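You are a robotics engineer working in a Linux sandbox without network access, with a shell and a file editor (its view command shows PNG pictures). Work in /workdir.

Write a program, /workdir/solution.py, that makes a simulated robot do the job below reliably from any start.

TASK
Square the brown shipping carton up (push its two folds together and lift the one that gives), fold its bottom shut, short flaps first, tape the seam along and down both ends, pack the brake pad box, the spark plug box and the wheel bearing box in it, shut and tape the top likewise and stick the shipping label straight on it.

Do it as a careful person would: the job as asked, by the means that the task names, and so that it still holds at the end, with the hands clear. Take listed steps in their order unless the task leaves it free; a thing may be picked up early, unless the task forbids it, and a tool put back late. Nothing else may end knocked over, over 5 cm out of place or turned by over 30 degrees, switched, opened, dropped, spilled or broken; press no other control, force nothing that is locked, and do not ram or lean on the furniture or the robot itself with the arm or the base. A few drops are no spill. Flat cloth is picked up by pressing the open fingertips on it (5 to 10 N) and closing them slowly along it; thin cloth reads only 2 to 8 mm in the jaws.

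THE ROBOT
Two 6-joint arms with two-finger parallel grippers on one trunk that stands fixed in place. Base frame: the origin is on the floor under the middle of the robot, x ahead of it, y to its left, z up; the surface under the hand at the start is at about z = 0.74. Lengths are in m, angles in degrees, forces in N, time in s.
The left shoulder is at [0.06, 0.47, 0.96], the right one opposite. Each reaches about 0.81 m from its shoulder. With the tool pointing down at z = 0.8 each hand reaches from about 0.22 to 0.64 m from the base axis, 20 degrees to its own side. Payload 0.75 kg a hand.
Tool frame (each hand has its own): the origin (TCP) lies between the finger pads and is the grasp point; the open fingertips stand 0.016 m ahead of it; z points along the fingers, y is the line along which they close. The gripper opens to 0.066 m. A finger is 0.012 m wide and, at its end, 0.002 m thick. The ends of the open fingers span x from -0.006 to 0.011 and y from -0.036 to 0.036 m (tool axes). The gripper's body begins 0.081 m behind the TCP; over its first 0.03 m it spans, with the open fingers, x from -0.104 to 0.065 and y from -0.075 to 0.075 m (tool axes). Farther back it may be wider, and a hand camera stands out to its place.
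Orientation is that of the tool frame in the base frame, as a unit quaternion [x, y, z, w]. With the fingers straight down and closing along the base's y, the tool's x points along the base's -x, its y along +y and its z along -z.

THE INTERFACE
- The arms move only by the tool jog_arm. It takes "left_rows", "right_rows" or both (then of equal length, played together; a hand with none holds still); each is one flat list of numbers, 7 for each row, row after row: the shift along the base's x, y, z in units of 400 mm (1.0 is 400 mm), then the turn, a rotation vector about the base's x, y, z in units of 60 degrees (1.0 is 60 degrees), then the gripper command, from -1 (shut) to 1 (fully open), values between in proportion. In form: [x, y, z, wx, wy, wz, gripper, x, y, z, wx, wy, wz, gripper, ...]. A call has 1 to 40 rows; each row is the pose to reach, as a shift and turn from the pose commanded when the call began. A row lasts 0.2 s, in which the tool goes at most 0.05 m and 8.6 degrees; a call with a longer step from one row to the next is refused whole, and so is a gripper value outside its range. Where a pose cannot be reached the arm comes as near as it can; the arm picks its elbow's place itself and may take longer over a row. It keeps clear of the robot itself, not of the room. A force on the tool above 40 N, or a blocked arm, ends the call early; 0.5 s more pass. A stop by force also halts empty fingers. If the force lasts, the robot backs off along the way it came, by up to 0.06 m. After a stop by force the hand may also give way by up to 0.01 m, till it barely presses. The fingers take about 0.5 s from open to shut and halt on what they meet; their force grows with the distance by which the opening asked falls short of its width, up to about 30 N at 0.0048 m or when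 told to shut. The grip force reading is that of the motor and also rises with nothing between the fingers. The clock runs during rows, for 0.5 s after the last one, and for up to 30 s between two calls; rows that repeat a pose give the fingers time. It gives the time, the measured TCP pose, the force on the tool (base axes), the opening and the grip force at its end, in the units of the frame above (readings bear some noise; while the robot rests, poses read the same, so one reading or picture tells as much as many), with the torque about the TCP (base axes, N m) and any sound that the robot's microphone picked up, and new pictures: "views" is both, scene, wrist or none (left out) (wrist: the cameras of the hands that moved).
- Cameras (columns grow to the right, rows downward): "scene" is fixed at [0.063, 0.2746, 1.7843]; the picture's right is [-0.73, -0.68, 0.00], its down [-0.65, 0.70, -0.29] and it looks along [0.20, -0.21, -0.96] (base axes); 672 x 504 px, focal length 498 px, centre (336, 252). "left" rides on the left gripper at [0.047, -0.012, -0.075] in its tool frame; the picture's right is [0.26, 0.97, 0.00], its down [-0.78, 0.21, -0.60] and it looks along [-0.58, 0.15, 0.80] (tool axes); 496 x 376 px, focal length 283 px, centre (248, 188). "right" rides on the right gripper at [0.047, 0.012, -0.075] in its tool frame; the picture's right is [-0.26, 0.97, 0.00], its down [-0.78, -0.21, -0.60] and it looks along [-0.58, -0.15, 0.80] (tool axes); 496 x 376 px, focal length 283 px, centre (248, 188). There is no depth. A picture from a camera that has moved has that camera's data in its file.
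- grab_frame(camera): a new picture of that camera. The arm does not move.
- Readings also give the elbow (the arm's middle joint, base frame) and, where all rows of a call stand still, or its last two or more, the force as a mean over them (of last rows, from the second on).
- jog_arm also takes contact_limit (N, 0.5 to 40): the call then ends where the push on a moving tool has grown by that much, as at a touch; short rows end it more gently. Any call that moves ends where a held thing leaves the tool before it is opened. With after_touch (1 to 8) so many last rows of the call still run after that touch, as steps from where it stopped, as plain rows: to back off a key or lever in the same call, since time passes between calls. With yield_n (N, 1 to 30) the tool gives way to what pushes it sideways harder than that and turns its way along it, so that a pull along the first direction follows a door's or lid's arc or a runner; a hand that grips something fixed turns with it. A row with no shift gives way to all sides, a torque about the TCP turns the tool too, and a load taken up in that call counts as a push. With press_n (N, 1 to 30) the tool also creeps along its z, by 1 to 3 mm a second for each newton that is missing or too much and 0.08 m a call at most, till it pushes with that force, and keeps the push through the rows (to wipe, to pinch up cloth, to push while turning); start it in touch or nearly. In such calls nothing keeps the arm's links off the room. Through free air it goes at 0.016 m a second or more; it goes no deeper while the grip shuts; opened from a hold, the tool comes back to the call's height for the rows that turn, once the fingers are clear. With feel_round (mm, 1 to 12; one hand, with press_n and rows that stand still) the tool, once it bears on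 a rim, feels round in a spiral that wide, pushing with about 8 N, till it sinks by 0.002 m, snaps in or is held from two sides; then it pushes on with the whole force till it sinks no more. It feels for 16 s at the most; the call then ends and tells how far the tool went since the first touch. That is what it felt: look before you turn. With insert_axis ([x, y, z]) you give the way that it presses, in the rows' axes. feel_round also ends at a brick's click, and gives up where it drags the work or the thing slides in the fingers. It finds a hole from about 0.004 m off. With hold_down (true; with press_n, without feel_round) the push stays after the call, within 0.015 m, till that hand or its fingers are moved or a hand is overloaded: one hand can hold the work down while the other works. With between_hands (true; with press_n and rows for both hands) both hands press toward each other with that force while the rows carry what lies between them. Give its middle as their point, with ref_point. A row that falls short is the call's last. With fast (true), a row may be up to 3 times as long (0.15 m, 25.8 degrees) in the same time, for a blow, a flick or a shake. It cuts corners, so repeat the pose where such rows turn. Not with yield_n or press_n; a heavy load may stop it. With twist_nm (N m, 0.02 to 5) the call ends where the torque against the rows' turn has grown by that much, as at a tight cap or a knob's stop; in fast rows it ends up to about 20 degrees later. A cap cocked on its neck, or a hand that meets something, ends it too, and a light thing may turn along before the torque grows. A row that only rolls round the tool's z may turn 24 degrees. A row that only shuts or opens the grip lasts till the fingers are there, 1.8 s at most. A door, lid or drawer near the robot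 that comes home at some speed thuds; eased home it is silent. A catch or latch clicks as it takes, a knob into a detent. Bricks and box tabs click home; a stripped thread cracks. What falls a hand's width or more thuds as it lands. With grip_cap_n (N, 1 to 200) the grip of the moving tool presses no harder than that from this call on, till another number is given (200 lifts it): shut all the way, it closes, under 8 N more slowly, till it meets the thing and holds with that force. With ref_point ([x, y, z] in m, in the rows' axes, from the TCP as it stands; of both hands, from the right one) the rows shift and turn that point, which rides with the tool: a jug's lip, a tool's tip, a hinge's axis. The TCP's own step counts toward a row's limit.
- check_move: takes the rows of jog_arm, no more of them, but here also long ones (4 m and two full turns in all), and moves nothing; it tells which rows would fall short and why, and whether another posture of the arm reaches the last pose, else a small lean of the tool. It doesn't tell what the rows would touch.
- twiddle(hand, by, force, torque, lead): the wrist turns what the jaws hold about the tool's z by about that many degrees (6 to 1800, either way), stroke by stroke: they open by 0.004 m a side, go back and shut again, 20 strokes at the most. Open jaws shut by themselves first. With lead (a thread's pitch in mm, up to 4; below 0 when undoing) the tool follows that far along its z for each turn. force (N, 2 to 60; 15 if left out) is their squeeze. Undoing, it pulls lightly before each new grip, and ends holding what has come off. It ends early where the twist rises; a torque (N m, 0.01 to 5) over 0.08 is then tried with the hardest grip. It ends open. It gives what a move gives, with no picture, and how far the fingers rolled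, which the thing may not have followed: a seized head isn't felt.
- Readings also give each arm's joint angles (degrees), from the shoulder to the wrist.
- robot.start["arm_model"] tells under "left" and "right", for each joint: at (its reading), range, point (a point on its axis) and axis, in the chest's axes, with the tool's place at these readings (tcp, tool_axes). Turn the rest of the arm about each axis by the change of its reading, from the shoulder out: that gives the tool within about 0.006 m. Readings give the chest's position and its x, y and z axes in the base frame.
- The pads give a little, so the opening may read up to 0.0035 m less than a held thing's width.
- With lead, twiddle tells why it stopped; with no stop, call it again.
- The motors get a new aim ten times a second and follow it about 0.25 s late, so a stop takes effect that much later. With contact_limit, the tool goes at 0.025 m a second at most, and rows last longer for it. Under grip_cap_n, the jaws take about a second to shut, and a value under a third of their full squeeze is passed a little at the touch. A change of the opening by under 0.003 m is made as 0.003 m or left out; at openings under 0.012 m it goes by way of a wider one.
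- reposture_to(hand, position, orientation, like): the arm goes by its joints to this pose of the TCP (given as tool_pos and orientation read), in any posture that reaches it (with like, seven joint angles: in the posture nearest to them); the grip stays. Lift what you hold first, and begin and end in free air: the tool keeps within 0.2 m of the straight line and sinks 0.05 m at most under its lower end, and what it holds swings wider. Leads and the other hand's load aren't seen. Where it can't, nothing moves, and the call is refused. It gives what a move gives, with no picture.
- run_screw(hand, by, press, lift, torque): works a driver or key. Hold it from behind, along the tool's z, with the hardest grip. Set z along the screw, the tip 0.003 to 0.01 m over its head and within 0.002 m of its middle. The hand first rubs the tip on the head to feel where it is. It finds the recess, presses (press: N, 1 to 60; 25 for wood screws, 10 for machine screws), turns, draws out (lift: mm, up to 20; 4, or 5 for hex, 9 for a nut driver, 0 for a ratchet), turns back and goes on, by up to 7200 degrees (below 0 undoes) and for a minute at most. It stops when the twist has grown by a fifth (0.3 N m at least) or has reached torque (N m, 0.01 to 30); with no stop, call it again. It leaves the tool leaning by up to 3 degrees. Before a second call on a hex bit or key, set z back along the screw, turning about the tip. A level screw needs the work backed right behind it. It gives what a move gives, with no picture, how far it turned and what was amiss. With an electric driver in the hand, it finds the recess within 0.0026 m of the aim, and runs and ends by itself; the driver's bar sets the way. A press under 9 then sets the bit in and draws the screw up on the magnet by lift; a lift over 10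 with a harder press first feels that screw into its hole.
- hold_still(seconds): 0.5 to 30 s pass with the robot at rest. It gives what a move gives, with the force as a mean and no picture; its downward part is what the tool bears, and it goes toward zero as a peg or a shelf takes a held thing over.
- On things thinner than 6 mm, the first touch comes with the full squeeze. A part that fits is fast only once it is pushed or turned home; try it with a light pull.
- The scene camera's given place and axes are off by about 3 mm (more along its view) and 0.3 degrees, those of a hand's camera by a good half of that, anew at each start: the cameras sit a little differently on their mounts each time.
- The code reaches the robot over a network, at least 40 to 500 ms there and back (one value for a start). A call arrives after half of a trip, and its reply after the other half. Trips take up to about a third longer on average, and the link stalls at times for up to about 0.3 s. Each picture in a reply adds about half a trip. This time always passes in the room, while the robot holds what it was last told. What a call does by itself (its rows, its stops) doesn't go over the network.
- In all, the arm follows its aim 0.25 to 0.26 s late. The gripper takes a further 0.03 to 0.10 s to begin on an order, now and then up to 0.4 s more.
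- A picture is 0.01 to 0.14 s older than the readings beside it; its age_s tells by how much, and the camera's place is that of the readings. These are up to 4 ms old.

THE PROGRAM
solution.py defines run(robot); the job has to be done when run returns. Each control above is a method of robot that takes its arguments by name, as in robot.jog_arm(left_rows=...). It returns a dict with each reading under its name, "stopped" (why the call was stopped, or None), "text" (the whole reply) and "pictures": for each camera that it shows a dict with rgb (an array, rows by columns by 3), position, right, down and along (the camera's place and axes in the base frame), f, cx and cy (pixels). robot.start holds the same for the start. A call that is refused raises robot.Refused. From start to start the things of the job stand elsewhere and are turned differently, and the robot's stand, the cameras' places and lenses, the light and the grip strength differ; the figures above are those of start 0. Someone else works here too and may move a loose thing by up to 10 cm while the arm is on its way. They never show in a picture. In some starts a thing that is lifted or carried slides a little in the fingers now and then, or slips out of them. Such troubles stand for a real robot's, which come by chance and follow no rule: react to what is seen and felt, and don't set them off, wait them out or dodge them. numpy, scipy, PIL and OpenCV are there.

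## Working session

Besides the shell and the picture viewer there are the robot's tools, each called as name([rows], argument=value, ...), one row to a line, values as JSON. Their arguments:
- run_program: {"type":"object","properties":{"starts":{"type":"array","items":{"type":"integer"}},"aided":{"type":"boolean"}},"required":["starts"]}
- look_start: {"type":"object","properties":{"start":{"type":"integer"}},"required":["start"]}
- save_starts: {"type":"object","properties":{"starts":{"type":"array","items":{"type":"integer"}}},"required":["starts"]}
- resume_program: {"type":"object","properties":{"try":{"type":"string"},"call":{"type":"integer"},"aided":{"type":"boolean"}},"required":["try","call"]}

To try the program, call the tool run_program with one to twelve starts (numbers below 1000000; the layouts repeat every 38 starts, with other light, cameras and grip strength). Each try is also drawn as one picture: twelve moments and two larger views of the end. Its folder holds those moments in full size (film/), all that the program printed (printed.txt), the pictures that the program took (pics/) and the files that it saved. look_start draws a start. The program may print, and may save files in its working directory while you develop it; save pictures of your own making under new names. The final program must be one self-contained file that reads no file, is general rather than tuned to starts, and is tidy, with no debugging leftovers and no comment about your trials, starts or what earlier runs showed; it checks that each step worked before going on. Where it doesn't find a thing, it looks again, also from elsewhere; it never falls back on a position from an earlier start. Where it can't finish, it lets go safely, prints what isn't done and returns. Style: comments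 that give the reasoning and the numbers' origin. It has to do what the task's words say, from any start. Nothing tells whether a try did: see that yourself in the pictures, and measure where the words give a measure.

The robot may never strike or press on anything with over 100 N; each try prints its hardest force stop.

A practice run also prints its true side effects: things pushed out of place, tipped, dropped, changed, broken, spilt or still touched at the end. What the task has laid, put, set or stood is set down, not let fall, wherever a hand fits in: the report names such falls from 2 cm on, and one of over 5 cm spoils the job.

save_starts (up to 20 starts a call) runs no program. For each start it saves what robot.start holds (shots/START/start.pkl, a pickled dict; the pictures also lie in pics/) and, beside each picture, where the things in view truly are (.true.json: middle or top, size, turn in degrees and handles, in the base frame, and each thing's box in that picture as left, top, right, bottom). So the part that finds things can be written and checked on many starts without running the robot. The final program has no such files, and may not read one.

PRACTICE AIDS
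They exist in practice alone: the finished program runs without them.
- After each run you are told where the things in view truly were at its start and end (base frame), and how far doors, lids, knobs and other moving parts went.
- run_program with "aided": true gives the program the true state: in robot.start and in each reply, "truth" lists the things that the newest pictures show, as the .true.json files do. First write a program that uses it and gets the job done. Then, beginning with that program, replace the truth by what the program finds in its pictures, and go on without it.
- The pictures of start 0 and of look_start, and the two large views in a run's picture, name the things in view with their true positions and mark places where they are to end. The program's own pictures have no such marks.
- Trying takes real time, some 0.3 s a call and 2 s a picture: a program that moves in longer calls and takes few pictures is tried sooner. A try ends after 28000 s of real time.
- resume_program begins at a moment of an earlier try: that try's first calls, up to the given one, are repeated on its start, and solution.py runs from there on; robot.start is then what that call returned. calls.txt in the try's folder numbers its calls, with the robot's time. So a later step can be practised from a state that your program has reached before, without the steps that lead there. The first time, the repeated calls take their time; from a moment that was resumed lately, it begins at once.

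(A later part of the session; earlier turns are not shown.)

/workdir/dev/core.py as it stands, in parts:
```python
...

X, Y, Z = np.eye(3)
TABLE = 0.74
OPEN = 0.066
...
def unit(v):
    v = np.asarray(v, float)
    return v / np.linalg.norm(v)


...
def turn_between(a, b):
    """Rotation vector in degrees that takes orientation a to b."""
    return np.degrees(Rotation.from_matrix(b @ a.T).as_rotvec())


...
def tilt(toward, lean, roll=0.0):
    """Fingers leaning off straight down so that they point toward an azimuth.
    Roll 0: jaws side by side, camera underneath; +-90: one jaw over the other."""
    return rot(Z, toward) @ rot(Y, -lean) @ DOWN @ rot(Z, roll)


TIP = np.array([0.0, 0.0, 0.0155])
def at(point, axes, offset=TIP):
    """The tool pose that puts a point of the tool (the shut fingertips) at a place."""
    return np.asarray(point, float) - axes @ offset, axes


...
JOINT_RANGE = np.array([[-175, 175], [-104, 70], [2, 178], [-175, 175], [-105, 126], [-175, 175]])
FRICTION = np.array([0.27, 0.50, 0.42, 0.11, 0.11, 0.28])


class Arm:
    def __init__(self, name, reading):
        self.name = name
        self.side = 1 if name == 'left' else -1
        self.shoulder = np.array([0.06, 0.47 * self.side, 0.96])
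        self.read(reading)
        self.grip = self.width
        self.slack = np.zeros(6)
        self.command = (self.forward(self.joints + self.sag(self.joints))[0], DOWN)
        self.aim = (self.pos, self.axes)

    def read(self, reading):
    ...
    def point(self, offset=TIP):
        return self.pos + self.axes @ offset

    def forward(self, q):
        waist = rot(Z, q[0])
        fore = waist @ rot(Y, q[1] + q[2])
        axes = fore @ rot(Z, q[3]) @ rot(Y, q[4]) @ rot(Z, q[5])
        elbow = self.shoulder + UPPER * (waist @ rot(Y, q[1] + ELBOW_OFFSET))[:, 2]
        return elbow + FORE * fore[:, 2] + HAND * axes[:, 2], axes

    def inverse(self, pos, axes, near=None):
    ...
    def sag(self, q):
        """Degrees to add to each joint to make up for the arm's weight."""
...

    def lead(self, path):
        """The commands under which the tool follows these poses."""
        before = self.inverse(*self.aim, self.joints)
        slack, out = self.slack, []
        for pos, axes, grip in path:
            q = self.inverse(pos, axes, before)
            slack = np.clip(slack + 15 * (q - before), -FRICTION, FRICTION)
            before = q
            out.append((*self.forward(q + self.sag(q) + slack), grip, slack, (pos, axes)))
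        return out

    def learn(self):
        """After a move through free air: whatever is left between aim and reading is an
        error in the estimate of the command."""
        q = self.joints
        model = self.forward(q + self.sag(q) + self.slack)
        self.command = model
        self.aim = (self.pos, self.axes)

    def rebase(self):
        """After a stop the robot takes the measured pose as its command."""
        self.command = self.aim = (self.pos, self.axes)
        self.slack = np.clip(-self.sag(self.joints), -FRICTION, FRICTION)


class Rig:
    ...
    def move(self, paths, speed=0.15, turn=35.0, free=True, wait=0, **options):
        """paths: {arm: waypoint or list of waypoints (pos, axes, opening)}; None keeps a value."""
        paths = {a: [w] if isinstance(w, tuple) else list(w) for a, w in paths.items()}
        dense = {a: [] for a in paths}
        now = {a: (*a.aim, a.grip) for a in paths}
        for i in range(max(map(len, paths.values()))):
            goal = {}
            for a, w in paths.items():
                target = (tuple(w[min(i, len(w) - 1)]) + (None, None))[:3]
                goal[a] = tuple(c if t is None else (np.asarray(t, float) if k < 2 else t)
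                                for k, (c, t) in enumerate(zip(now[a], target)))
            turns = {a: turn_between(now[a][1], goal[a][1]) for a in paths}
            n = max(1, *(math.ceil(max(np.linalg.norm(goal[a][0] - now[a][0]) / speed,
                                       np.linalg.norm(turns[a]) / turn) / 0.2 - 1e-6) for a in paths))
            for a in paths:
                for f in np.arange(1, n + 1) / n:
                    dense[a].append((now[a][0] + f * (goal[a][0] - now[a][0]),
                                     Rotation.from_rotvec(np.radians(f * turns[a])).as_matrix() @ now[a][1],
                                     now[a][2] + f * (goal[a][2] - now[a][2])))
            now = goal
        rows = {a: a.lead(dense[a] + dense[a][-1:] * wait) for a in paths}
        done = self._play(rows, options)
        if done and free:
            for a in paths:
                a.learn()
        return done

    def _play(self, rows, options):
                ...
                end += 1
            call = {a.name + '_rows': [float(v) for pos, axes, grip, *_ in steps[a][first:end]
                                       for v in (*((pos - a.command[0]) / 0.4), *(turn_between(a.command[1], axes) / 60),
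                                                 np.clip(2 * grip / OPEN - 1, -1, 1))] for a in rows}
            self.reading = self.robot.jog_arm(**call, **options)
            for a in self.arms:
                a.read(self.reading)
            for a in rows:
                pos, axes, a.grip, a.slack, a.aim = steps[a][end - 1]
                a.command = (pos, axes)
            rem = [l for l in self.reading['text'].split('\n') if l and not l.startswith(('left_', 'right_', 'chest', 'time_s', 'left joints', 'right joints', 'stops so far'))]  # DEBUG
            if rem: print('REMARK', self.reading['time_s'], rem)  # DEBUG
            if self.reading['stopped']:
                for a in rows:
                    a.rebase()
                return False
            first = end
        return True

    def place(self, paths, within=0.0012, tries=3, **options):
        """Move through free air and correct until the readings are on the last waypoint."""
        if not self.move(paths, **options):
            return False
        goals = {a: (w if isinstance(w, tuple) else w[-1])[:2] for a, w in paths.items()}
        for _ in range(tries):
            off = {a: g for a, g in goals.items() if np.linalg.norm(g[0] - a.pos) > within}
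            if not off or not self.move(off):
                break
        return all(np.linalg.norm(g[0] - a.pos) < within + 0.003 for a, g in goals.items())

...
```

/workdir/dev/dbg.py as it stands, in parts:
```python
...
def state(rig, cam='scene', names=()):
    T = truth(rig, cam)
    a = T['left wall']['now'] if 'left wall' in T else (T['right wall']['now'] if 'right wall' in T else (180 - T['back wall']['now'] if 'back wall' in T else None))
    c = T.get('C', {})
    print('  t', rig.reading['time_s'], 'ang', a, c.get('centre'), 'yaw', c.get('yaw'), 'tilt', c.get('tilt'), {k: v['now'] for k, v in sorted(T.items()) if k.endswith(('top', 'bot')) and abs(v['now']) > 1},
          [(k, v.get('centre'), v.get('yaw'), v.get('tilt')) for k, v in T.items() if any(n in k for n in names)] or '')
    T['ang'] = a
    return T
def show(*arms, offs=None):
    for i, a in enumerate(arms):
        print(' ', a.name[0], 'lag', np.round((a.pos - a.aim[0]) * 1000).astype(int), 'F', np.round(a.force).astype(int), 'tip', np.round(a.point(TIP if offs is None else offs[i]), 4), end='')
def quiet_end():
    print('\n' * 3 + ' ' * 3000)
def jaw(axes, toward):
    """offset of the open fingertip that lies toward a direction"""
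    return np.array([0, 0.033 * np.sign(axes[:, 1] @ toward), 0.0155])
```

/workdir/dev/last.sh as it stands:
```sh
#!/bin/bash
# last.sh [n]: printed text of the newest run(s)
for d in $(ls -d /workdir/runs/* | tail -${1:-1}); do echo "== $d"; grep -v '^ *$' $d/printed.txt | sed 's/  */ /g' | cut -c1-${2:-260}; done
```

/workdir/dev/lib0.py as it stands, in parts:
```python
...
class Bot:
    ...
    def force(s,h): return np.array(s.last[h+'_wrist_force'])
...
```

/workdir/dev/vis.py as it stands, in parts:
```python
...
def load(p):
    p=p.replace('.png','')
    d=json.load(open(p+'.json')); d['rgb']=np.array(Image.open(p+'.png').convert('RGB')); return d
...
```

```bash
cd /workdir; dev/last.sh
```

```text
== /workdir/runs/017_start7
 l lag [0 0 0] F [-6 3 0] tip [0.4581 0.1961 0.861 ] r lag [0 0 0] F [0 1 3] tip [ 0.4592 -0.2543 0.8611]
 l lag [0 0 0] F [1 0 2] tip [0.4586 0.1927 0.7547] r lag [0 0 0] F [1 0 2] tip [ 0.4572 -0.2525 0.7532]
 l lag [-1 0 4] F [-10 8 13] tip [0.457 0.1928 0.7397] r lag [-1 0 4] F [-10 -5 11] tip [ 0.4566 -0.2526 0.7369]
heights 0.003 0.009
 l lag [0 0 0] F [-1 1 -2] tip [0.4574 0.1904 0.7415] r lag [0 0 0] F [-2 -2 -3] tip [ 0.4571 -0.2518 0.7432]
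 l lag [0 0 0] F [ 1 1 -3] tip [0.4583 0.1842 0.7425] r lag [0 0 0] F [ 0 0 -3] tip [ 0.4578 -0.2461 0.7458]
 l lag [0 0 0] F [-4 4 2] tip [0.4582 0.1831 0.7438] r lag [0 0 0] F [-4 -2 2] tip [ 0.4576 -0.2416 0.7473]
 l lag [0 0 0] F [-4 4 1] tip [0.4581 0.1782 0.743 ] r lag [0 0 0] F [-6 -3 2] tip [ 0.4594 -0.239 0.7478]
 l lag [0 0 0] F [-4 4 1] tip [0.4579 0.1774 0.7431] r lag [0 0 0] F [-5 -2 2] tip [ 0.4573 -0.236 0.7466]
 l lag [3 5 0] F [-8 8 5] tip [0.4612 0.1745 0.7422] r lag [ 1 -6 -1] F [-7 -7 3] tip [ 0.4589 -0.2353 0.7449] t 15.0 ang 2.0 [0.46, 0.055, 0.742] yaw -90.0 tilt 0 {} 
 l lag [ 6 13 0] F [-8 12 7] tip [0.4637 0.1745 0.7424] r lag [ 5 -14 -1] F [ -9 -10 6] tip [ 0.4629 -0.2355 0.7448] t 16.9 ang 2.0 [0.462, 0.055, 0.742] yaw -90.0 tilt 0 {} 
 l lag [11 22 -1] F [-10 17 10] tip [0.4688 0.1738 0.7422] r lag [ 10 -25 -4] F [ -8 -16 4] tip [ 0.4679 -0.2363 0.7447] t 19.0 ang 2.0 [0.467, 0.054, 0.742] yaw -90.0 tilt 0 {} 
 l lag [12 24 -1] F [-7 16 8] tip [0.4693 0.1733 0.7421] r lag [ 10 -27 -10] F [ 1 -12 -4] tip [ 0.4672 -0.2365 0.748 ] t 21.0 ang 3.2 [0.467, 0.053, 0.742] yaw -90.0 tilt 0 {} 
 l lag [17 31 -1] F [-10 20 10] tip [0.4741 0.1722 0.7419] r lag [ 13 -35 -12] F [ -2 -16 -3] tip [ 0.47 -0.2373 0.755 ] t 23.3 ang 5.6 [0.472, 0.052, 0.742] yaw -90.0 tilt 0 {} 
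 l lag [20 36 -1] F [-11 23 12] tip [0.4773 0.1714 0.7419] r lag [ 17 -42 -9] F [ -6 -22 2] tip [ 0.474 -0.2376 0.7575] t 25.3 ang 6.6 [0.475, 0.052, 0.742] yaw -90.0 tilt 0 {} 
```

```bash
cd /workdir
python3 - <<'E'
s=open('/workdir/dev/core.py').read()
s=s.replace("""            rem = [l""","""            LOG.extend((a.name, a.inverse(*a.command, a.joints) - a.sag(a.joints), a.joints, a.force, self.reading[a.name + '_moment']) for a in rows)  # DEBUG
            rem = [l""")
s=s.replace("X, Y, Z = np.eye(3)","LOG = []  # DEBUG\nX, Y, Z = np.eye(3)")
open('/workdir/dev/core.py','w').write(s)
s=open('/workdir/dev/dbg.py').read()
s=s.replace("def quiet_end():\n","def quiet_end():\n    import pickle; pickle.dump(LOG, open('log.pkl', 'wb'))\n")
open('/workdir/dev/dbg.py','w').write(s)
E
cat > dev/e8.py <<'E'
def run(robot):
    rig=Rig(robot); L,R=rig.arms
    cx,cy=0.458,0.055
    RL=tilt(-90,25,-90); RR=tilt(90,22,90)
    oL=jaw(RL,Y); oR=jaw(RR,-Y); yl=cy+0.12; yr=cy-0.29
    rig.move({L:at([cx,yl+0.02,0.86],RL,oL)+(OPEN,),R:at([cx,yr-0.02,0.86],RR,oR)+(OPEN,)})
    rig.move({L:at([cx,yl+0.018,0.755],RL,oL),R:at([cx,yr-0.018,0.755],RR,oR)},speed=0.1)
    rig.move({L:at([cx,yl+0.018,0.736],RL,oL),R:at([cx,yr-0.018,0.733],RR,oR)},speed=0.02,free=False)
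    zl=L.point(oL)[2]; zr=R.point(oR)[2]; hl,hr=0.003,0.009
    for d in (0.015,0.011,0.007,0.004,0.002):
        rig.move({L:at([cx,yl+d,zl+hl],RL,oL),R:at([cx,yr-d,zr+hr],RR,oR)},speed=0.02)
    for d,up in ((0.024,0.002),(0.026,0.022),(0.022,0.04),(0.015,0.06)):
        rig.move({L:at([cx-d/2,yl-d,zl+hl],RL,oL),R:at([cx-d*0.4,yr+d,zr+hr+up],RR,oR)},speed=0.025,free=False)
        show(L,R,offs=(oL,oR)); a=state(rig)['ang']
    rig.move({L:at([cx,yl+0.01,zl+0.01],RL,oL),R:at([cx,yr-0.015,zr+hr+0.06],RR,oR)},speed=0.05); T=state(rig); a0=T['ang']
    rig.move({L:at([cx,yl+0.01,zl+0.05],RL,oL)},speed=0.05)
    RL=tilt(-90,35,-90); cx,cy=T['C']['centre'][:2]; yl=cy+0.12
    rig.move({L:[at([cx,yl+0.015,zl+0.04],RL)+(0,),at([cx,yl+0.012,zl+0.002],RL)]},speed=0.05)
    def corner(a,s,shift=0,out=0):
        t=math.radians(a); c=np.array([cx,yl-shift-0.24-0.17*math.cos(t)-0.004*math.sin(t)-out,zr+0.004+0.17*math.sin(t)])
        lean=max(22,a-70); RR=tilt(90,lean,90)
        return at(c+s*RR[:,2],RR,oR)
    rig.move({R:corner(a0,0.015,out=0.012)},speed=0.05)
    for amax in (45,):
        A=np.linspace(a0,amax,4)
        rig.move({L:[at([cx,yl-0.006-0.03*i/3,zl+0.002],RL) for i in range(4)],R:[corner(a,0.022,0.03*i/3,-0.006) for i,a in enumerate(A)]},speed=0.04,free=False)
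        show(L,R,offs=(TIP,oR)); state(rig)
        rig.move({R:corner(amax,0.015,0.03,0.05)},speed=0.04); T=state(rig); a0=T['ang']
        robot.hold_still(seconds=5); state(rig)
    quiet_end()
E
cat dev/core.py dev/dbg.py dev/e8.py > solution.py
```

```text
(no output)
```

run_program(starts=[7], aided=true)

```text
start 7: the program ran to its end; ended at 46 s after 27 calls; force stops 1, the hardest at 46 N; side effects: sp label is still touched; picture: runs/018_start7/film.png
truly, at the start (base frame, m): brown shipping carton middle [0.458, 0.055, 0.742], turned -90.0 degrees; brake pad box middle [0.442, 0.303, 0.755], turned 40.0 degrees; brown shipping carton inside top [0.413, 0.055, 0.828], turned -90.0 degrees; spark plug box middle [0.332, 0.224, 0.752], turned 38.0 degrees; wheel bearing box middle [0.323, -0.34, 0.752], turned -84.0 degrees; shipping label middle [0.543, 0.305, 0.815], turned -90.0 degrees; brown shipping carton back bottom flap middle [0.364, -0.115, 0.752], turned to 0.0 degrees (shut 90.0, open 0.0); brown shipping carton back wall middle [0.458, -0.115, 0.752], turned to 178.0 degrees (shut 90.0, open 0.0); brown shipping carton front bottom flap middle [0.364, 0.055, 0.742], turned to 0.0 degrees (shut 90.0, open 0.0); brown shipping carton left bottom flap middle [0.368, 0.09, 0.749], turned to 0.0 degrees (shut 90.0, open 0.0); brown shipping carton left wall middle [0.458, 0.09, 0.749], turned to 2.0 degrees (shut 90.0, open 0.0); brown shipping carton back top flap middle [0.552, -0.115, 0.752], turned to 0.0 degrees (shut 90.0, open 0.0); label feeder middle [0.569, 0.305, 0.777], turned -90.0 degrees; brown shipping carton left top flap middle [0.548, 0.09, 0.749], turned to 0.0 degrees (shut 90.0, open 0.0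); brown shipping carton front top flap middle [0.552, 0.055, 0.742], turned to 0.0 degrees (shut 90.0, open 0.0); red tape gun middle [0.482, -0.381, 0.769], turned 10.0 degrees
truly, at the end (base frame, m): brown shipping carton middle [0.455, 0.052, 0.742], turned -91.0 degrees; brake pad box middle [0.442, 0.303, 0.755], turned 40.0 degrees; brown shipping carton inside top [0.411, 0.053, 0.828], turned -91.0 degrees; spark plug box middle [0.332, 0.224, 0.752], turned 38.0 degrees; wheel bearing box middle [0.323, -0.34, 0.752], turned -84.0 degrees; shipping label middle [0.543, 0.305, 0.815], turned -90.0 degrees; brown shipping carton left wall middle [0.455, 0.087, 0.749], turned to 2.0 degrees (shut 90.0, open 0.0); brown shipping carton left top flap middle [0.545, 0.086, 0.749], turned to 0.1 degrees (shut 90.0, open 0.0); brown shipping carton left bottom flap middle [0.366, 0.088, 0.749], turned to 0.1 degrees (shut 90.0, open 0.0); brown shipping carton front top flap middle [0.549, 0.051, 0.742], turned to 0.1 degrees (shut 90.0, open 0.0); label feeder middle [0.569, 0.305, 0.777], turned -90.0 degrees; brown shipping carton front bottom flap middle [0.361, 0.053, 0.742], turned to 0.1 degrees (shut 90.0, open 0.0); brown shipping carton right wall middle [0.453, -0.153, 0.745], turned to 2.0 degrees (shut 90.0, open 0.0); brown shipping carton back wall middle [0.453, -0.118, 0.752], turned to 178.0 degrees (shut 90.0, open 0.0); red tape gun middle [0.482, -0.381, 0.769], turned 10.0 degrees; brown shipping carton right top flap middle [0.543, -0.154, 0.745], turned to 0.1 degrees (shut 90.0, open 0.0)
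truly, parts that move: brown shipping carton back bottom flap turns from 90 (shut) to 0 (open) degrees: 0 at the start, 0 to 0.2 on the way, 0.2 at the end; brown shipping carton back wall turns from 90 (shut) to 0 (open) degrees: 178 at the start, 172.5 to 178 on the way, 178 at the end; brown shipping carton front bottom flap turns from 90 (shut) to 0 (open) degrees: 0 at the start, 0 to 0.1 on the way, 0.1 at the end; brown shipping carton left bottom flap turns from 90 (shut) to 0 (open) degrees: 0 at the start, 0 to 0.1 on the way, 0.1 at the end; brown shipping carton left wall turns from 90 (shut) to 0 (open) degrees: 2 at the start, 2 to 7.5 on the way, 2 at the end; brown shipping carton back top flap turns from 90 (shut) to 0 (open) degrees: 0 at the start, 0 to 0.2 on the way, 0.2 at the end; brown shipping carton left top flap turns from 90 (shut) to 0 (open) degrees: 0 at the start, 0 to 0.1 on the way, 0.1 at the end; brown shipping carton front top flap turns from 90 (shut) to 0 (open) degrees: 0 at the start, 0 to 0.1 on the way, 0.1 at the end
```

```bash
cd /workdir; dev/last.sh
```

```text
== /workdir/runs/018_start7
 l lag [14 24 -1] F [-7 15 8] tip [0.4594 0.175 0.7422] r lag [ 10 -24 -3] F [ -7 -14 5] tip [ 0.4577 -0.2351 0.7453] t 15.3 ang 2.0 [0.459, 0.055, 0.742] yaw -90.0 tilt 0 {} 
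 l lag [16 25 -1] F [-7 16 8] tip [0.46 0.1746 0.7422] r lag [ 10 -25 -9] F [ 0 -11 -5] tip [ 0.4565 -0.2348 0.7599] t 17.8 ang 7.0 [0.459, 0.055, 0.742] yaw -91.0 tilt 0 {} 
 l lag [13 21 -1] F [3 5 0] tip [0.4597 0.1739 0.7423] r lag [ 8 -21 -8] F [ 0 -7 -4] tip [ 0.456 -0.2342 0.7791] t 20.1 ang 7.5 [0.458, 0.054, 0.747] yaw -91.0 tilt 3 {} 
 l lag [ 8 13 -1] F [4 2 0] tip [0.4585 0.173 0.7423] r lag [ 4 -12 -6] F [-1 -5 -4] tip [ 0.4551 -0.2328 0.8008] t 22.6 ang 7.5 [0.457, 0.053, 0.754] yaw -91.0 tilt 6 {} 
 t 24.9 ang 2.0 [0.455, 0.052, 0.742] yaw -91.0 tilt 0 {} 
REMARK 34.5 ['stopped in row 5 (left hand): the force on the tool passed its limit at 46 N (the readings are from after the stop); the commanded pose is now the measured one']
 l lag [0 0 0] F [-7 4 8] tip [0.4566 0.1781 0.7476] r lag [0 0 0] F [-1 0 5] tip [ 0.4581 -0.2426 0.7366] t 34.5 ang 2.0 [0.455, 0.052, 0.742] yaw -91.0 tilt 0 {} 
 t 38.9 ang 2.0 [0.455, 0.052, 0.742] yaw -91.0 tilt 0 {} 
 t 38.9 ang 2.0 [0.455, 0.052, 0.742] yaw -91.0 tilt 0 {} 
```

```bash
cd /workdir; cat > dev/layouts.py <<'E'
import json,glob,numpy as np,cv2
def things(s):
    T={}
    for f in glob.glob(f'/workdir/shots/{s}/pics/*.true.json'):
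        for t in json.load(open(f))['things']: T[t['name']]=t
    return T
def rectpts(c,size,yaw,off=(0,0)):
    a=np.radians(yaw); u=np.array([np.cos(a),np.sin(a)]); v=np.array([-u[1],u[0]])
    return np.array([np.array(c[:2])+u*(off[0]+i*size[0]/2)+v*(off[1]+j*size[1]/2) for i,j in((1,1),(1,-1),(-1,-1),(-1,1))])
if __name__=='__main__':
    S=230; W,H=int(1.2*S),int(0.68*S); im=np.full((H*7,W*6,3),255,np.uint8)
    for s in range(38):
        T=things(s); ox,oy=(s%6)*W,(s//6)*H
        def px(P): return np.int32(np.c_[ox+(0.6-P[:,1])*S,oy+(0.76-P[:,0])*S])
        cv2.rectangle(im,(ox,oy),(ox+W,oy+H),(0,0,0)); cv2.putText(im,str(s),(ox+3,oy+14),0,0.5,(0,0,0))
        cv2.polylines(im,[px(np.array([[0.16,-.6],[0.16,.6]]))],0,(128,128,128)); cv2.polylines(im,[px(np.array([[0.16,0],[0.7,0]]))],0,(200,200,200))
        for n,t in T.items():
            if n=='brown shipping carton': cv2.polylines(im,[px(rectpts(t['centre'],(0.41,0.274),t['yaw'],(0.085,0)))],1,(30,100,160),2)
            elif 'carton' not in n and 'centre' in t:
                col={'brak':(0,0,255),'spar':(0,190,220),'whee':(255,0,0),'ship':(150,150,150),'labe':(80,0,0),'red ':(200,0,200)}.get(n[:4],(0,0,0))
                cv2.polylines(im,[px(rectpts(t['centre'],t['size'],t['yaw']))],1,col,2)
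    cv2.imwrite('/tmp/m.png',im)
E
python3 dev/layouts.py
```

```text
(no output)
```

View /tmp/m.png

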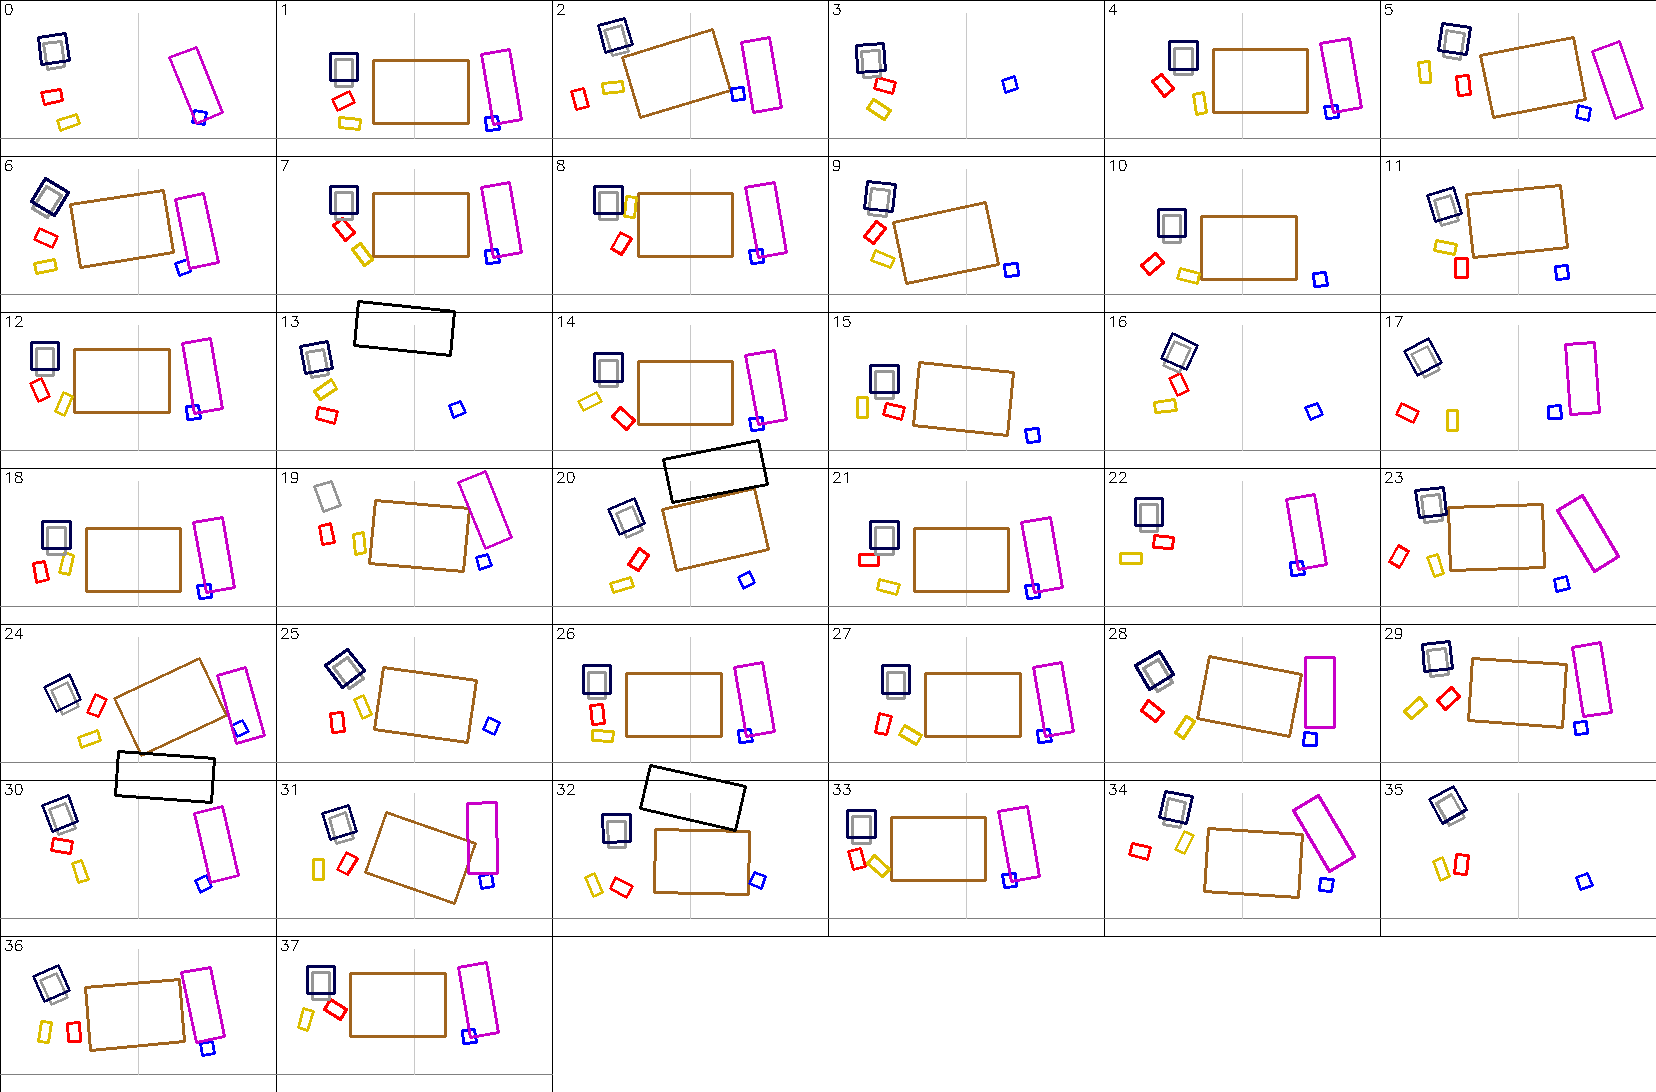

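```bash
cd /workdir; cat > /tmp/t.py <<'E'
import pickle,glob,sys
exec(open('/workdir/dev/core.py').read())
np.set_printoptions(linewidth=200,suppress=True,precision=2)
s=pickle.load(open('/workdir/shots/14/start.pkl','rb'))
A={n:Arm(n,s) for n in ('left','right')}
def jac(a,q):
    p,R=a.forward(q); J=np.zeros((6,6))
    for i in range(6):
        d=np.array(q,float); d[i]+=0.01; p2,R2=a.forward(d)
        J[:3,i]=(p2-p)/np.radians(0.01); J[3:,i]=turn_between(R,R2)/0.01
    return J
for f in sys.argv[1:]:
  for n,qc,q,F,M in pickle.load(open(f,'rb')):
    print(n[0],q-qc,jac(A[n],q).T@np.r_[F,M])
E
python3 /tmp/t.py runs/018_start7/log.pkl; python3 -c "
exec(open('/workdir/dev/core.py').read())
print(tilt(-90,25,-90).round(2)); print(tilt(90,22,90).round(2))"
```

```text
l [-0.23 -0.72  0.45  0.71  0.2  -0.51] [-0.47  0.58  2.14  0.22  1.29 -0.05]
r [ 0.33 -0.58 -0.66 -0.51  0.15  0.15] [ 0.21 -1.32 -1.01  0.27 -0.09  0.03]
l [ 0.18 -0.46 -0.43 -0.01  0.04 -0.25] [ 0.32 -1.01 -0.72 -0.1  -0.14 -0.03]
r [-0.14 -0.21 -0.4   0.09 -0.11  0.27] [-0.15 -0.89 -0.52  0.05 -0.   -0.  ]
l [-0.13 -0.88  0.39 -0.47  0.8  -0.05] [-0.74 -3.38  1.95  0.02  2.23 -0.26]
r [-0.07 -1.07  0.6   0.21  0.52  0.19] [ 0.36 -2.35  1.28 -0.04  1.46  0.13]
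l [ 0.38  0.78  0.03 -0.35  0.3   0.22] [-0.07  1.09  1.17  0.26  0.33  0.07]
r [-0.52  0.78  0.47  0.71 -0.06 -1.04] [-0.29  1.48  1.07 -0.35  0.05 -0.05]
l [ 0.18  0.5   0.64 -0.5  -0.57  0.68] [ 0.53  1.55  0.86  0.31 -0.06  0.04]
r [-0.26  0.35  0.79  0.09 -0.19 -0.35] [-0.15  1.8   1.26 -0.26  0.15 -0.01]
l [ 0.33 -0.57  0.32  0.03  0.42  0.2 ] [ 0.11 -0.27  1.42  0.25  0.84  0.02]
r [-0.24 -0.83  0.58  0.02 -0.06 -0.26] [ 0.08 -0.16  1.53 -0.27  0.96 -0.06]
l [ 0.27 -0.49  0.36 -0.21  0.3   0.53] [0.23 0.61 2.05 0.43 1.03 0.07]
r [-0.24 -0.58  0.24 -0.03  0.09 -0.1 ] [-0.1   0.68  2.21 -0.42  1.05 -0.04]
l [ 0.31 -0.57  0.54 -0.22 -0.14  0.47] [-0.5   0.37  1.97  0.28  1.18  0.07]
r [-0.35 -0.47  0.34  0.27 -0.05 -0.63] [ 0.04  0.21  1.74 -0.34  0.91 -0.04]
l [ 3.19 -0.85  1.08  0.83  0.19  0.43] [ 3.84 -1.13  3.39  1.45  1.81 -0.02]
r [-3.11 -0.38  0.67 -1.36  0.57 -0.01] [-3.69  0.25  3.79 -1.63  1.57 -0.04]
l [ 3.42 -0.76  0.88  1.05  0.39  0.42] [ 3.88 -1.18  3.5   1.52  1.91  0.01]
r [-3.2   1.19  0.87 -1.21 -0.13 -0.35] [-4.4   2.88  2.77 -1.81 -0.   -0.12]
l [ 2.32  0.36 -0.23  1.19  0.29  0.02] [ 2.71  0.13  0.23  0.81 -0.31  0.06]
r [-2.09  1.21  0.51 -1.28  0.35  0.14] [-2.87  2.46  2.24 -1.28  0.13 -0.05]
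l [ 1.36  0.44 -0.28  0.65  0.06  0.1 ] [ 1.99 -0.13 -0.61  0.42 -0.68  0.01]
r [-1.07  1.08  0.41 -0.85  0.4   0.17] [-1.6   2.03  1.9  -0.89  0.24 -0.07]
l [-0.39  1.04 -0.34  0.11 -0.24 -0.48] [ 0.51  0.2  -1.6  -0.23 -1.08 -0.06]
r [ 0.36  1.06 -0.84 -0.41  0.43  0.76] [-0.87 -0.12 -1.87  0.06 -1.27  0.05]
l [-0.25  0.72  0.18 -0.05 -0.05  0.36] [0.   1.59 1.1  0.2  0.12 0.01]
l [ 0.17 -1.67  0.8   0.47  0.   -0.89] [-0.08 -2.21  1.44  0.1   0.82 -0.29]
r [-0.26 -1.29  0.17  0.02 -0.29  0.15] [-1.13 -3.32 -1.25  0.    0.11  0.12]
l [ 5.41 -3.36  5.42 -1.27  1.71  3.26] [ 0.73 -2.87  0.47 -0.08 -0.29 -0.41]
r [ -4.67  10.82   6.28   7.73 -12.46 -13.01] [-0.08 -2.21 -0.83  0.1   0.11  0.09]
r [ 0.3   0.13 -0.3  -0.09 -0.31  0.02] [ 0.45  1.35  0.99 -0.07  0.14 -0.05]
[[-1.    0.    0.  ]
 [-0.    0.91 -0.42]
 [-0.   -0.42 -0.91]]
[[-1.   -0.    0.  ]
 [ 0.    0.93  0.37]
 [-0.    0.37 -0.93]]
```

```bash
cd /workdir; python3 - <<'E'
s=open('/workdir/dev/core.py').read()
s=s.replace("FRICTION = np.array([0.27, 0.50, 0.42, 0.11, 0.11, 0.28])\n","FRICTION = np.array([0.27, 0.50, 0.42, 0.11, 0.11, 0.28])\nSOFTNESS = np.array([0.82, 0.30, 0.30, 0.75, 0.30, 2.0])\nSLACK = np.zeros(3)\n")
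s=s.replace("""        self.slack = np.zeros(6)
""","""        self.slack = np.zeros(6)
        self.push = np.zeros(3)
""")
s=s.replace('''    def lead(self, path):''','''    def strain(self, q, push):
        """Degrees to add to each joint so that the tool pushes with this force."""
        if not push.any():
            return np.zeros(6)
        here = self.forward(q)[0]
        levers = np.array([self.forward(q + 0.01 * e)[0] - here for e in np.eye(6)]) / math.radians(0.01)
        return SOFTNESS * (levers @ push)

    def lead(self, path):''')
s=s.replace("for pos, axes, grip in path:","for pos, axes, grip, push in path:")
s=s.replace("out.append((*self.forward(q + self.sag(q) + slack), grip, slack, (pos, axes)))","out.append((*self.forward(q + self.sag(q) + slack + self.strain(q, push)), grip, push, slack, (pos, axes)))")
s=s.replace("model = self.forward(q + self.sag(q) + self.slack)","model = self.forward(q + self.sag(q) + self.slack + self.strain(q, self.push))")
s=s.replace("""        self.command = self.aim = (self.pos, self.axes)
""","""        self.command = self.aim = (self.pos, self.axes)
        self.push = np.zeros(3)
""")
s=s.replace("now = {a: (*a.aim, a.grip) for a in paths}","now = {a: (*a.aim, a.grip, a.push) for a in paths}")
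s=s.replace("+ (None, None))[:3]","+ (None,) * 3)[:4]").replace("(np.asarray(t, float) if k < 2 else t)","np.asarray(t, float)").replace("for k, (c, t) in enumerate(zip(now[a], target))","for c, t in zip(now[a], target)")
s=s.replace("""np.linalg.norm(turns[a]) / turn) / 0.2 - 1e-6)""","""np.linalg.norm(turns[a]) / turn,
                                       np.linalg.norm(goal[a][3] - now[a][3]) / 15) / 0.2 - 1e-6)""")
s=s.replace("now[a][2] + f * (goal[a][2] - now[a][2])))","*(now[a][k] + f * (goal[a][k] - now[a][k]) for k in (2, 3))))")
s=s.replace("pos, axes, a.grip, a.slack, a.aim = steps","pos, axes, a.grip, a.push, a.slack, a.aim = steps")
open('/workdir/dev/core.py','w').write(s)
E
cat > dev/e8.py <<'E'
def run(robot):
    rig=Rig(robot); L,R=rig.arms
    cx,cy=0.408,0.105; cx-=0.015
    RL=tilt(-90,35,90); RR=tilt(90,22,90); print(L.inverse(*at([cx,cy+.12,.74],RL)))
    oL=TIP; oR=jaw(RR,-Y); yl=cy+0.12; yr=cy-0.29
    rig.move({L:(L.pos,tilt(-90,0,0))}); 
    rig.move({L:at([cx,yl+0.02,0.88],RL,oL)+(0,),R:at([cx,yr-0.02,0.86],RR,oR)+(OPEN,)})
    rig.move({L:at([cx,yl+0.014,0.755],RL,oL),R:at([cx,yr-0.018,0.755],RR,oR)},speed=0.1)
    rig.move({L:at([cx,yl+0.014,0.736],RL,oL),R:at([cx,yr-0.018,0.733],RR,oR)},speed=0.02,free=False)
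    zl=L.point(oL)[2]; zr=R.point(oR)[2]; hl,hr=0.001,0.009; print(zl,zr)
    for d in (0.012,0.009,0.006,0.003):
        rig.move({L:at([cx,yl+d,zl+hl],RL,oL),R:at([cx,yr-d,zr+hr],RR,oR)},speed=0.02)
    def both(a,F,shift=0):
        t=math.radians(a); A=np.array([cx,yl-shift,zl+hl]); C=np.array([cx,yl-shift-0.24-0.17*math.cos(t),zr+0.003+0.17*math.sin(t)])
        f=F*unit(A-C); RR=tilt(90,max(22,a-70),90)
        return at(A,RL)+(None,-F*Y*abs(f[1])/max(F,1e-9)),at(C,RR,oR)+(None,f)
    def go(seq,**kw):
        w=[both(*s) for s in seq]; rig.move({L:[x[0] for x in w],R:[x[1] for x in w]},speed=0.04,free=False,**kw); show(L,R,offs=(oL,oR)); return state(rig)
    go([(2,0),(2,14)])
    go([(8,14)])
    go([(16,12)])
    go([(25,9,0.004),(35,7,0.012)])
    go([(45,5,0.02)])
    go([(45,1,0.02),(35,1,0.02),(25,1,0.02),(15,1,0.02)])
    go([(25,8,0.02),(45,6,0.02),(60,4,0.04),(75,4,0.06),(90,4,0.08)])
    go([(90,1,0.08),(80,0,0.08),(70,0,0.08)])
    go([(60,0,0.08),(50,0,0.08),(40,0,0.08)])
    quiet_end()
E
cat dev/core.py dev/dbg.py dev/e8.py > solution.py
```

```text
(no output)
```

run_program(starts=[14], aided=true)

```text
start 14: the program ran to its end; ended at 50 s after 27 calls; force stops 0; side effects: none; picture: runs/019_start14/film.png
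truly, at the start (base frame, m): brown shipping carton middle [0.408, 0.105, 0.742], turned -90.0 degrees; brake pad box middle [0.298, 0.289, 0.755], turned -132.0 degrees; brown shipping carton inside top [0.363, 0.105, 0.828], turned -90.0 degrees; spark plug box middle [0.37, 0.435, 0.752], turned 118.0 degrees; wheel bearing box middle [0.273, -0.29, 0.752], turned -84.0 degrees; shipping label middle [0.493, 0.355, 0.815], turned -90.0 degrees; brown shipping carton back bottom flap middle [0.314, -0.065, 0.752], turned to 0.0 degrees (shut 90.0, open 0.0); label feeder middle [0.519, 0.355, 0.777], turned -90.0 degrees; brown shipping carton back wall middle [0.408, -0.065, 0.752], turned to 178.0 degrees (shut 90.0, open 0.0); brown shipping carton front bottom flap middle [0.314, 0.105, 0.742], turned to 0.0 degrees (shut 90.0, open 0.0); brown shipping carton left bottom flap middle [0.318, 0.14, 0.749], turned to 0.0 degrees (shut 90.0, open 0.0); brown shipping carton left wall middle [0.408, 0.14, 0.749], turned to 2.0 degrees (shut 90.0, open 0.0); brown shipping carton back top flap middle [0.502, -0.065, 0.752], turned to 0.0 degrees (shut 90.0, open 0.0); brown shipping carton front top flap middle [0.502, 0.105, 0.742], turned to 0.0 degrees (shut 90.0, open 0.0); brown shipping carton left top flap middle [0.498, 0.14, 0.749], turned to 0.0 degrees (shut 90.0, open 0.0); red tape gun middle [0.432, -0.331, 0.769], turned 10.0 degrees
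truly, at the end (base frame, m): brown shipping carton middle [0.408, 0.105, 0.742], turned -90.0 degrees; brake pad box middle [0.298, 0.289, 0.755], turned -132.0 degrees; brown shipping carton inside top [0.363, 0.105, 0.828], turned -90.0 degrees; spark plug box middle [0.37, 0.435, 0.752], turned 118.0 degrees; wheel bearing box middle [0.273, -0.29, 0.752], turned -84.0 degrees; shipping label middle [0.493, 0.355, 0.815], turned -90.0 degrees; brown shipping carton left wall middle [0.408, 0.14, 0.749], turned to 2.0 degrees (shut 90.0, open 0.0); brown shipping carton left bottom flap middle [0.318, 0.14, 0.749], turned to 0.0 degrees (shut 90.0, open 0.0); brown shipping carton left top flap middle [0.498, 0.14, 0.749], turned to 0.0 degrees (shut 90.0, open 0.0); brown shipping carton front bottom flap middle [0.314, 0.105, 0.742], turned to 0.0 degrees (shut 90.0, open 0.0); brown shipping carton front top flap middle [0.502, 0.105, 0.742], turned to 0.0 degrees (shut 90.0, open 0.0); red tape gun middle [0.432, -0.331, 0.769], turned 10.0 degrees; label feeder middle [0.519, 0.355, 0.777], turned -90.0 degrees; brown shipping carton right wall middle [0.408, -0.1, 0.745], turned to 2.0 degrees (shut 90.0, open 0.0); brown shipping carton back wall middle [0.408, -0.065, 0.752], turned to 178.0 degrees (shut 90.0, open 0.0); brown shipping carton right top flap middle [0.498, -0.1, 0.745], turned to -0.0 degrees (shut 90.0, open 0.0)
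truly, parts that move: brown shipping carton back bottom flap turns from 90 (shut) to 0 (open) degrees: 0 at the start, 0 to 0 on the way, 0 at the end; brown shipping carton back wall turns from 90 (shut) to 0 (open) degrees: 178 at the start, 178 to 178 on the way, 178 at the end; brown shipping carton front bottom flap turns from 90 (shut) to 0 (open) degrees: 0 at the start, 0 to 0 on the way, 0 at the end; brown shipping carton left bottom flap turns from 90 (shut) to 0 (open) degrees: 0 at the start, 0 to 0 on the way, 0 at the end; brown shipping carton left wall turns from 90 (shut) to 0 (open) degrees: 2 at the start, 2 to 2 on the way, 2 at the end; brown shipping carton back top flap turns from 90 (shut) to 0 (open) degrees: 0 at the start, 0 to 0 on the way, 0 at the end; brown shipping carton front top flap turns from 90 (shut) to 0 (open) degrees: 0 at the start, 0 to 0 on the way, 0 at the end; brown shipping carton left top flap turns from 90 (shut) to 0 (open) degrees: 0 at the start, 0 to 0 on the way, 0 at the end
```

```bash
cd /workdir; dev/last.sh
```

```text
== /workdir/runs/019_start14
[ -20.0466 32.5873 119.0805 -68.1835 35.4783 -140.1881]
REMARK 6.8 ['left hand out of reach, approached as far as the arm can: row 13 (row 13: joint 6 at its end (1 is at the shoulder); short by 0.014 m and 6.0 degrees)']
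REMARK 8.1 ['left hand out of reach, approached as far as the arm can: row 1 (row 1: joint 6 at its end (1 is at the shoulder); short by 0.019 m and 1.0 degrees)']
REMARK 9.4 ['left hand out of reach, approached as far as the arm can: row 3 (row 3: joint 6 at its end (1 is at the shoulder); short by 0.006 m and 1.0 degrees)']
0.8807054957144429 0.8437169809019341
REMARK 23.7 ['left hand out of reach, approached as far as the arm can: row 22 (row 22: joint 6 at its end (1 is at the shoulder); short by 0.005 m and 1.0 degrees)']
REMARK 24.9 ['left hand out of reach, approached as far as the arm can: row 2 (row 2: joint 6 at its end (1 is at the shoulder); short by 0.004 m and 1.0 degrees)']
REMARK 26.1 ['left hand out of reach, approached as far as the arm can: row 2 (row 2: joint 6 at its end (1 is at the shoulder); short by 0.005 m and 1.0 degrees)']
REMARK 27.0 ['left hand out of reach, approached as far as the arm can: row 1 (row 1: joint 6 at its end (1 is at the shoulder); short by 0.004 m and 1.0 degrees)']
 l lag [-1 14 52] F [-1 -1 2] tip [0.3917 0.2395 0.9329] r lag [-2 -7 27] F [-2 -2 2] tip [ 0.3913 -0.1918 0.8798] t 27.0 ang 2.0 [0.408, 0.105, 0.742] yaw -90.0 tilt 0 {} 
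 l lag [-2 14 51] F [-1 -1 2] tip [0.3915 0.2395 0.9328] r lag [-2 -6 26] F [ 0 0 -4] tip [ 0.3907 -0.1895 0.8963] t 28.5 ang 2.0 [0.408, 0.105, 0.742] yaw -90.0 tilt 0 {} 
 l lag [-1 14 50] F [ 0 -1 3] tip [0.392 0.2397 0.9317] r lag [ 0 -10 23] F [ 1 0 -3] tip [ 0.3921 -0.189 0.9167] t 30.0 ang 2.0 [0.408, 0.105, 0.742] yaw -90.0 tilt 0 {} 
 l lag [ 6 25 49] F [-5 2 0] tip [0.3993 0.2391 0.9307] r lag [ 7 -21 20] F [-1 -1 -3] tip [ 0.3985 -0.1879 0.9644] t 32.6 ang 2.0 [0.408, 0.105, 0.742] yaw -90.0 tilt 0 {} 
 l lag [ 8 31 49] F [-4 3 0] tip [0.4015 0.2366 0.9299] r lag [ 10 -26 18] F [-4 -4 -2] tip [ 0.4014 -0.1823 0.9859] t 34.3 ang 2.0 [0.408, 0.105, 0.742] yaw -90.0 tilt 0 {} 
 l lag [11 33 47] F [-4 2 -1] tip [0.4044 0.2391 0.9283] r lag [ 17 -34 19] F [0 1 2] tip [ 0.408 -0.2343 0.9108] t 38.2 ang 2.0 [0.408, 0.105, 0.742] yaw -90.0 tilt 0 {} 
 l lag [ 8 32 49] F [-5 3 -1] tip [0.4016 0.1775 0.9304] r lag [ 9 -29 17] F [-6 -5 -3] tip [ 0.4012 -0.1254 1.0345] t 44.0 ang 2.0 [0.408, 0.105, 0.742] yaw -90.0 tilt 0 {} 
 l lag [11 34 48] F [-6 2 -1] tip [0.4044 0.18 0.9289] r lag [ 18 -36 18] F [5 5 1] tip [ 0.4093 -0.1898 1.0255] t 46.7 ang 2.0 [0.408, 0.105, 0.742] yaw -90.0 tilt 0 {} 
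 l lag [11 34 48] F [-5 2 -1] tip [0.4044 0.18 0.9289] r lag [ 18 -36 18] F [5 2 1] tip [ 0.4097 -0.2622 0.9747] t 50.0 ang 2.0 [0.408, 0.105, 0.742] yaw -90.0 tilt 0 {} 
```

```bash
cd /workdir; python3 - <<'E'
s=open('/workdir/dev/core.py').read()
s=s.replace("""                return False
            first = end
""","""                return False
            if 'out of reach' in self.reading['text']:
                for a in rows:
                    a.push = np.zeros(3)
                    a.learn()
                return False
            first = end
""")
s=s.replace('''    def place(self''','''    def swing(self, goals, speed=0.2, turn=40.0):
        """Go to poses in a straight line, turning the hand the way that keeps the wrist's joints in range."""
        paths = {}
        for a, goal in goals.items():
            start, end = a.inverse(*a.aim, a.joints), a.inverse(*goal[:2])
            paths[a] = [(a.aim[0] + f * (goal[0] - a.aim[0]), a.forward(start + f * (end - start))[1], *goal[2:])
                        for f in np.arange(1, 9) / 8]
        return self.move(paths, speed=speed, turn=turn)

    def place(self''')
open('/workdir/dev/core.py','w').write(s)
s=open('/workdir/dev/e8.py').read()
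s=s.replace("    rig.move({L:(L.pos,tilt(-90,0,0))}); \n    rig.move({L:at([cx,yl+0.02,0.88]","    rig.swing({L:at([cx,yl+0.02,1.0],RL,oL)})\n    rig.move({L:at([cx,yl+0.02,0.88]")
open('/workdir/dev/e8.py','w').write(s)
E
cat dev/core.py dev/dbg.py dev/e8.py > solution.py
```

```text
(no output)
```

run_program(starts=[14], aided=true)

```text
start 14: the program ran to its end; ended at 47 s after 27 calls; force stops 0; side effects: none; picture: runs/020_start14/film.png
truly, at the start (base frame, m): brown shipping carton middle [0.408, 0.105, 0.742], turned -90.0 degrees; brake pad box middle [0.298, 0.289, 0.755], turned -132.0 degrees; brown shipping carton inside top [0.363, 0.105, 0.828], turned -90.0 degrees; spark plug box middle [0.37, 0.435, 0.752], turned 118.0 degrees; wheel bearing box middle [0.273, -0.29, 0.752], turned -84.0 degrees; shipping label middle [0.493, 0.355, 0.815], turned -90.0 degrees; brown shipping carton back bottom flap middle [0.314, -0.065, 0.752], turned to 0.0 degrees (shut 90.0, open 0.0); label feeder middle [0.519, 0.355, 0.777], turned -90.0 degrees; brown shipping carton back wall middle [0.408, -0.065, 0.752], turned to 178.0 degrees (shut 90.0, open 0.0); brown shipping carton front bottom flap middle [0.314, 0.105, 0.742], turned to 0.0 degrees (shut 90.0, open 0.0); brown shipping carton left bottom flap middle [0.318, 0.14, 0.749], turned to 0.0 degrees (shut 90.0, open 0.0); brown shipping carton left wall middle [0.408, 0.14, 0.749], turned to 2.0 degrees (shut 90.0, open 0.0); brown shipping carton back top flap middle [0.502, -0.065, 0.752], turned to 0.0 degrees (shut 90.0, open 0.0); brown shipping carton front top flap middle [0.502, 0.105, 0.742], turned to 0.0 degrees (shut 90.0, open 0.0); brown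 shipping carton left top flap middle [0.498, 0.14, 0.749], turned to 0.0 degrees (shut 90.0, open 0.0); red tape gun middle [0.432, -0.331, 0.769], turned 10.0 degrees
truly, at the end (base frame, m): brown shipping carton middle [0.408, 0.105, 0.742], turned -90.0 degrees; brake pad box middle [0.298, 0.289, 0.755], turned -132.0 degrees; brown shipping carton inside top [0.363, 0.105, 0.828], turned -90.0 degrees; spark plug box middle [0.37, 0.435, 0.752], turned 118.0 degrees; wheel bearing box middle [0.273, -0.29, 0.752], turned -84.0 degrees; shipping label middle [0.493, 0.355, 0.815], turned -90.0 degrees; brown shipping carton left wall middle [0.408, 0.14, 0.749], turned to 2.0 degrees (shut 90.0, open 0.0); brown shipping carton left bottom flap middle [0.318, 0.14, 0.749], turned to 0.0 degrees (shut 90.0, open 0.0); brown shipping carton left top flap middle [0.498, 0.14, 0.749], turned to 0.0 degrees (shut 90.0, open 0.0); brown shipping carton front bottom flap middle [0.314, 0.105, 0.742], turned to 0.0 degrees (shut 90.0, open 0.0); brown shipping carton front top flap middle [0.502, 0.105, 0.742], turned to 0.0 degrees (shut 90.0, open 0.0); brown shipping carton back wall middle [0.408, -0.065, 0.752], turned to 178.0 degrees (shut 90.0, open 0.0); label feeder middle [0.519, 0.355, 0.777], turned -90.0 degrees; brown shipping carton back bottom flap middle [0.314, -0.065, 0.752], turned to 0.0 degrees (shut 90.0, open 0.0); brown shipping carton back top flap middle [0.502, -0.065, 0.752], turned to 0.0 degrees (shut 90.0, open 0.0); red tape gun middle [0.432, -0.331, 0.769], turned 10.0 degrees
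truly, parts that move: brown shipping carton back bottom flap turns from 90 (shut) to 0 (open) degrees: 0 at the start, 0 to 0 on the way, 0 at the end; brown shipping carton back wall turns from 90 (shut) to 0 (open) degrees: 178 at the start, 178 to 178 on the way, 178 at the end; brown shipping carton front bottom flap turns from 90 (shut) to 0 (open) degrees: 0 at the start, 0 to 0 on the way, 0 at the end; brown shipping carton left bottom flap turns from 90 (shut) to 0 (open) degrees: 0 at the start, 0 to 0 on the way, 0 at the end; brown shipping carton left wall turns from 90 (shut) to 0 (open) degrees: 2 at the start, 2 to 2 on the way, 2 at the end; brown shipping carton back top flap turns from 90 (shut) to 0 (open) degrees: 0 at the start, 0 to 0 on the way, 0 at the end; brown shipping carton front top flap turns from 90 (shut) to 0 (open) degrees: 0 at the start, 0 to 0 on the way, 0 at the end; brown shipping carton left top flap turns from 90 (shut) to 0 (open) degrees: 0 at the start, 0 to 0 on the way, 0 at the end
```

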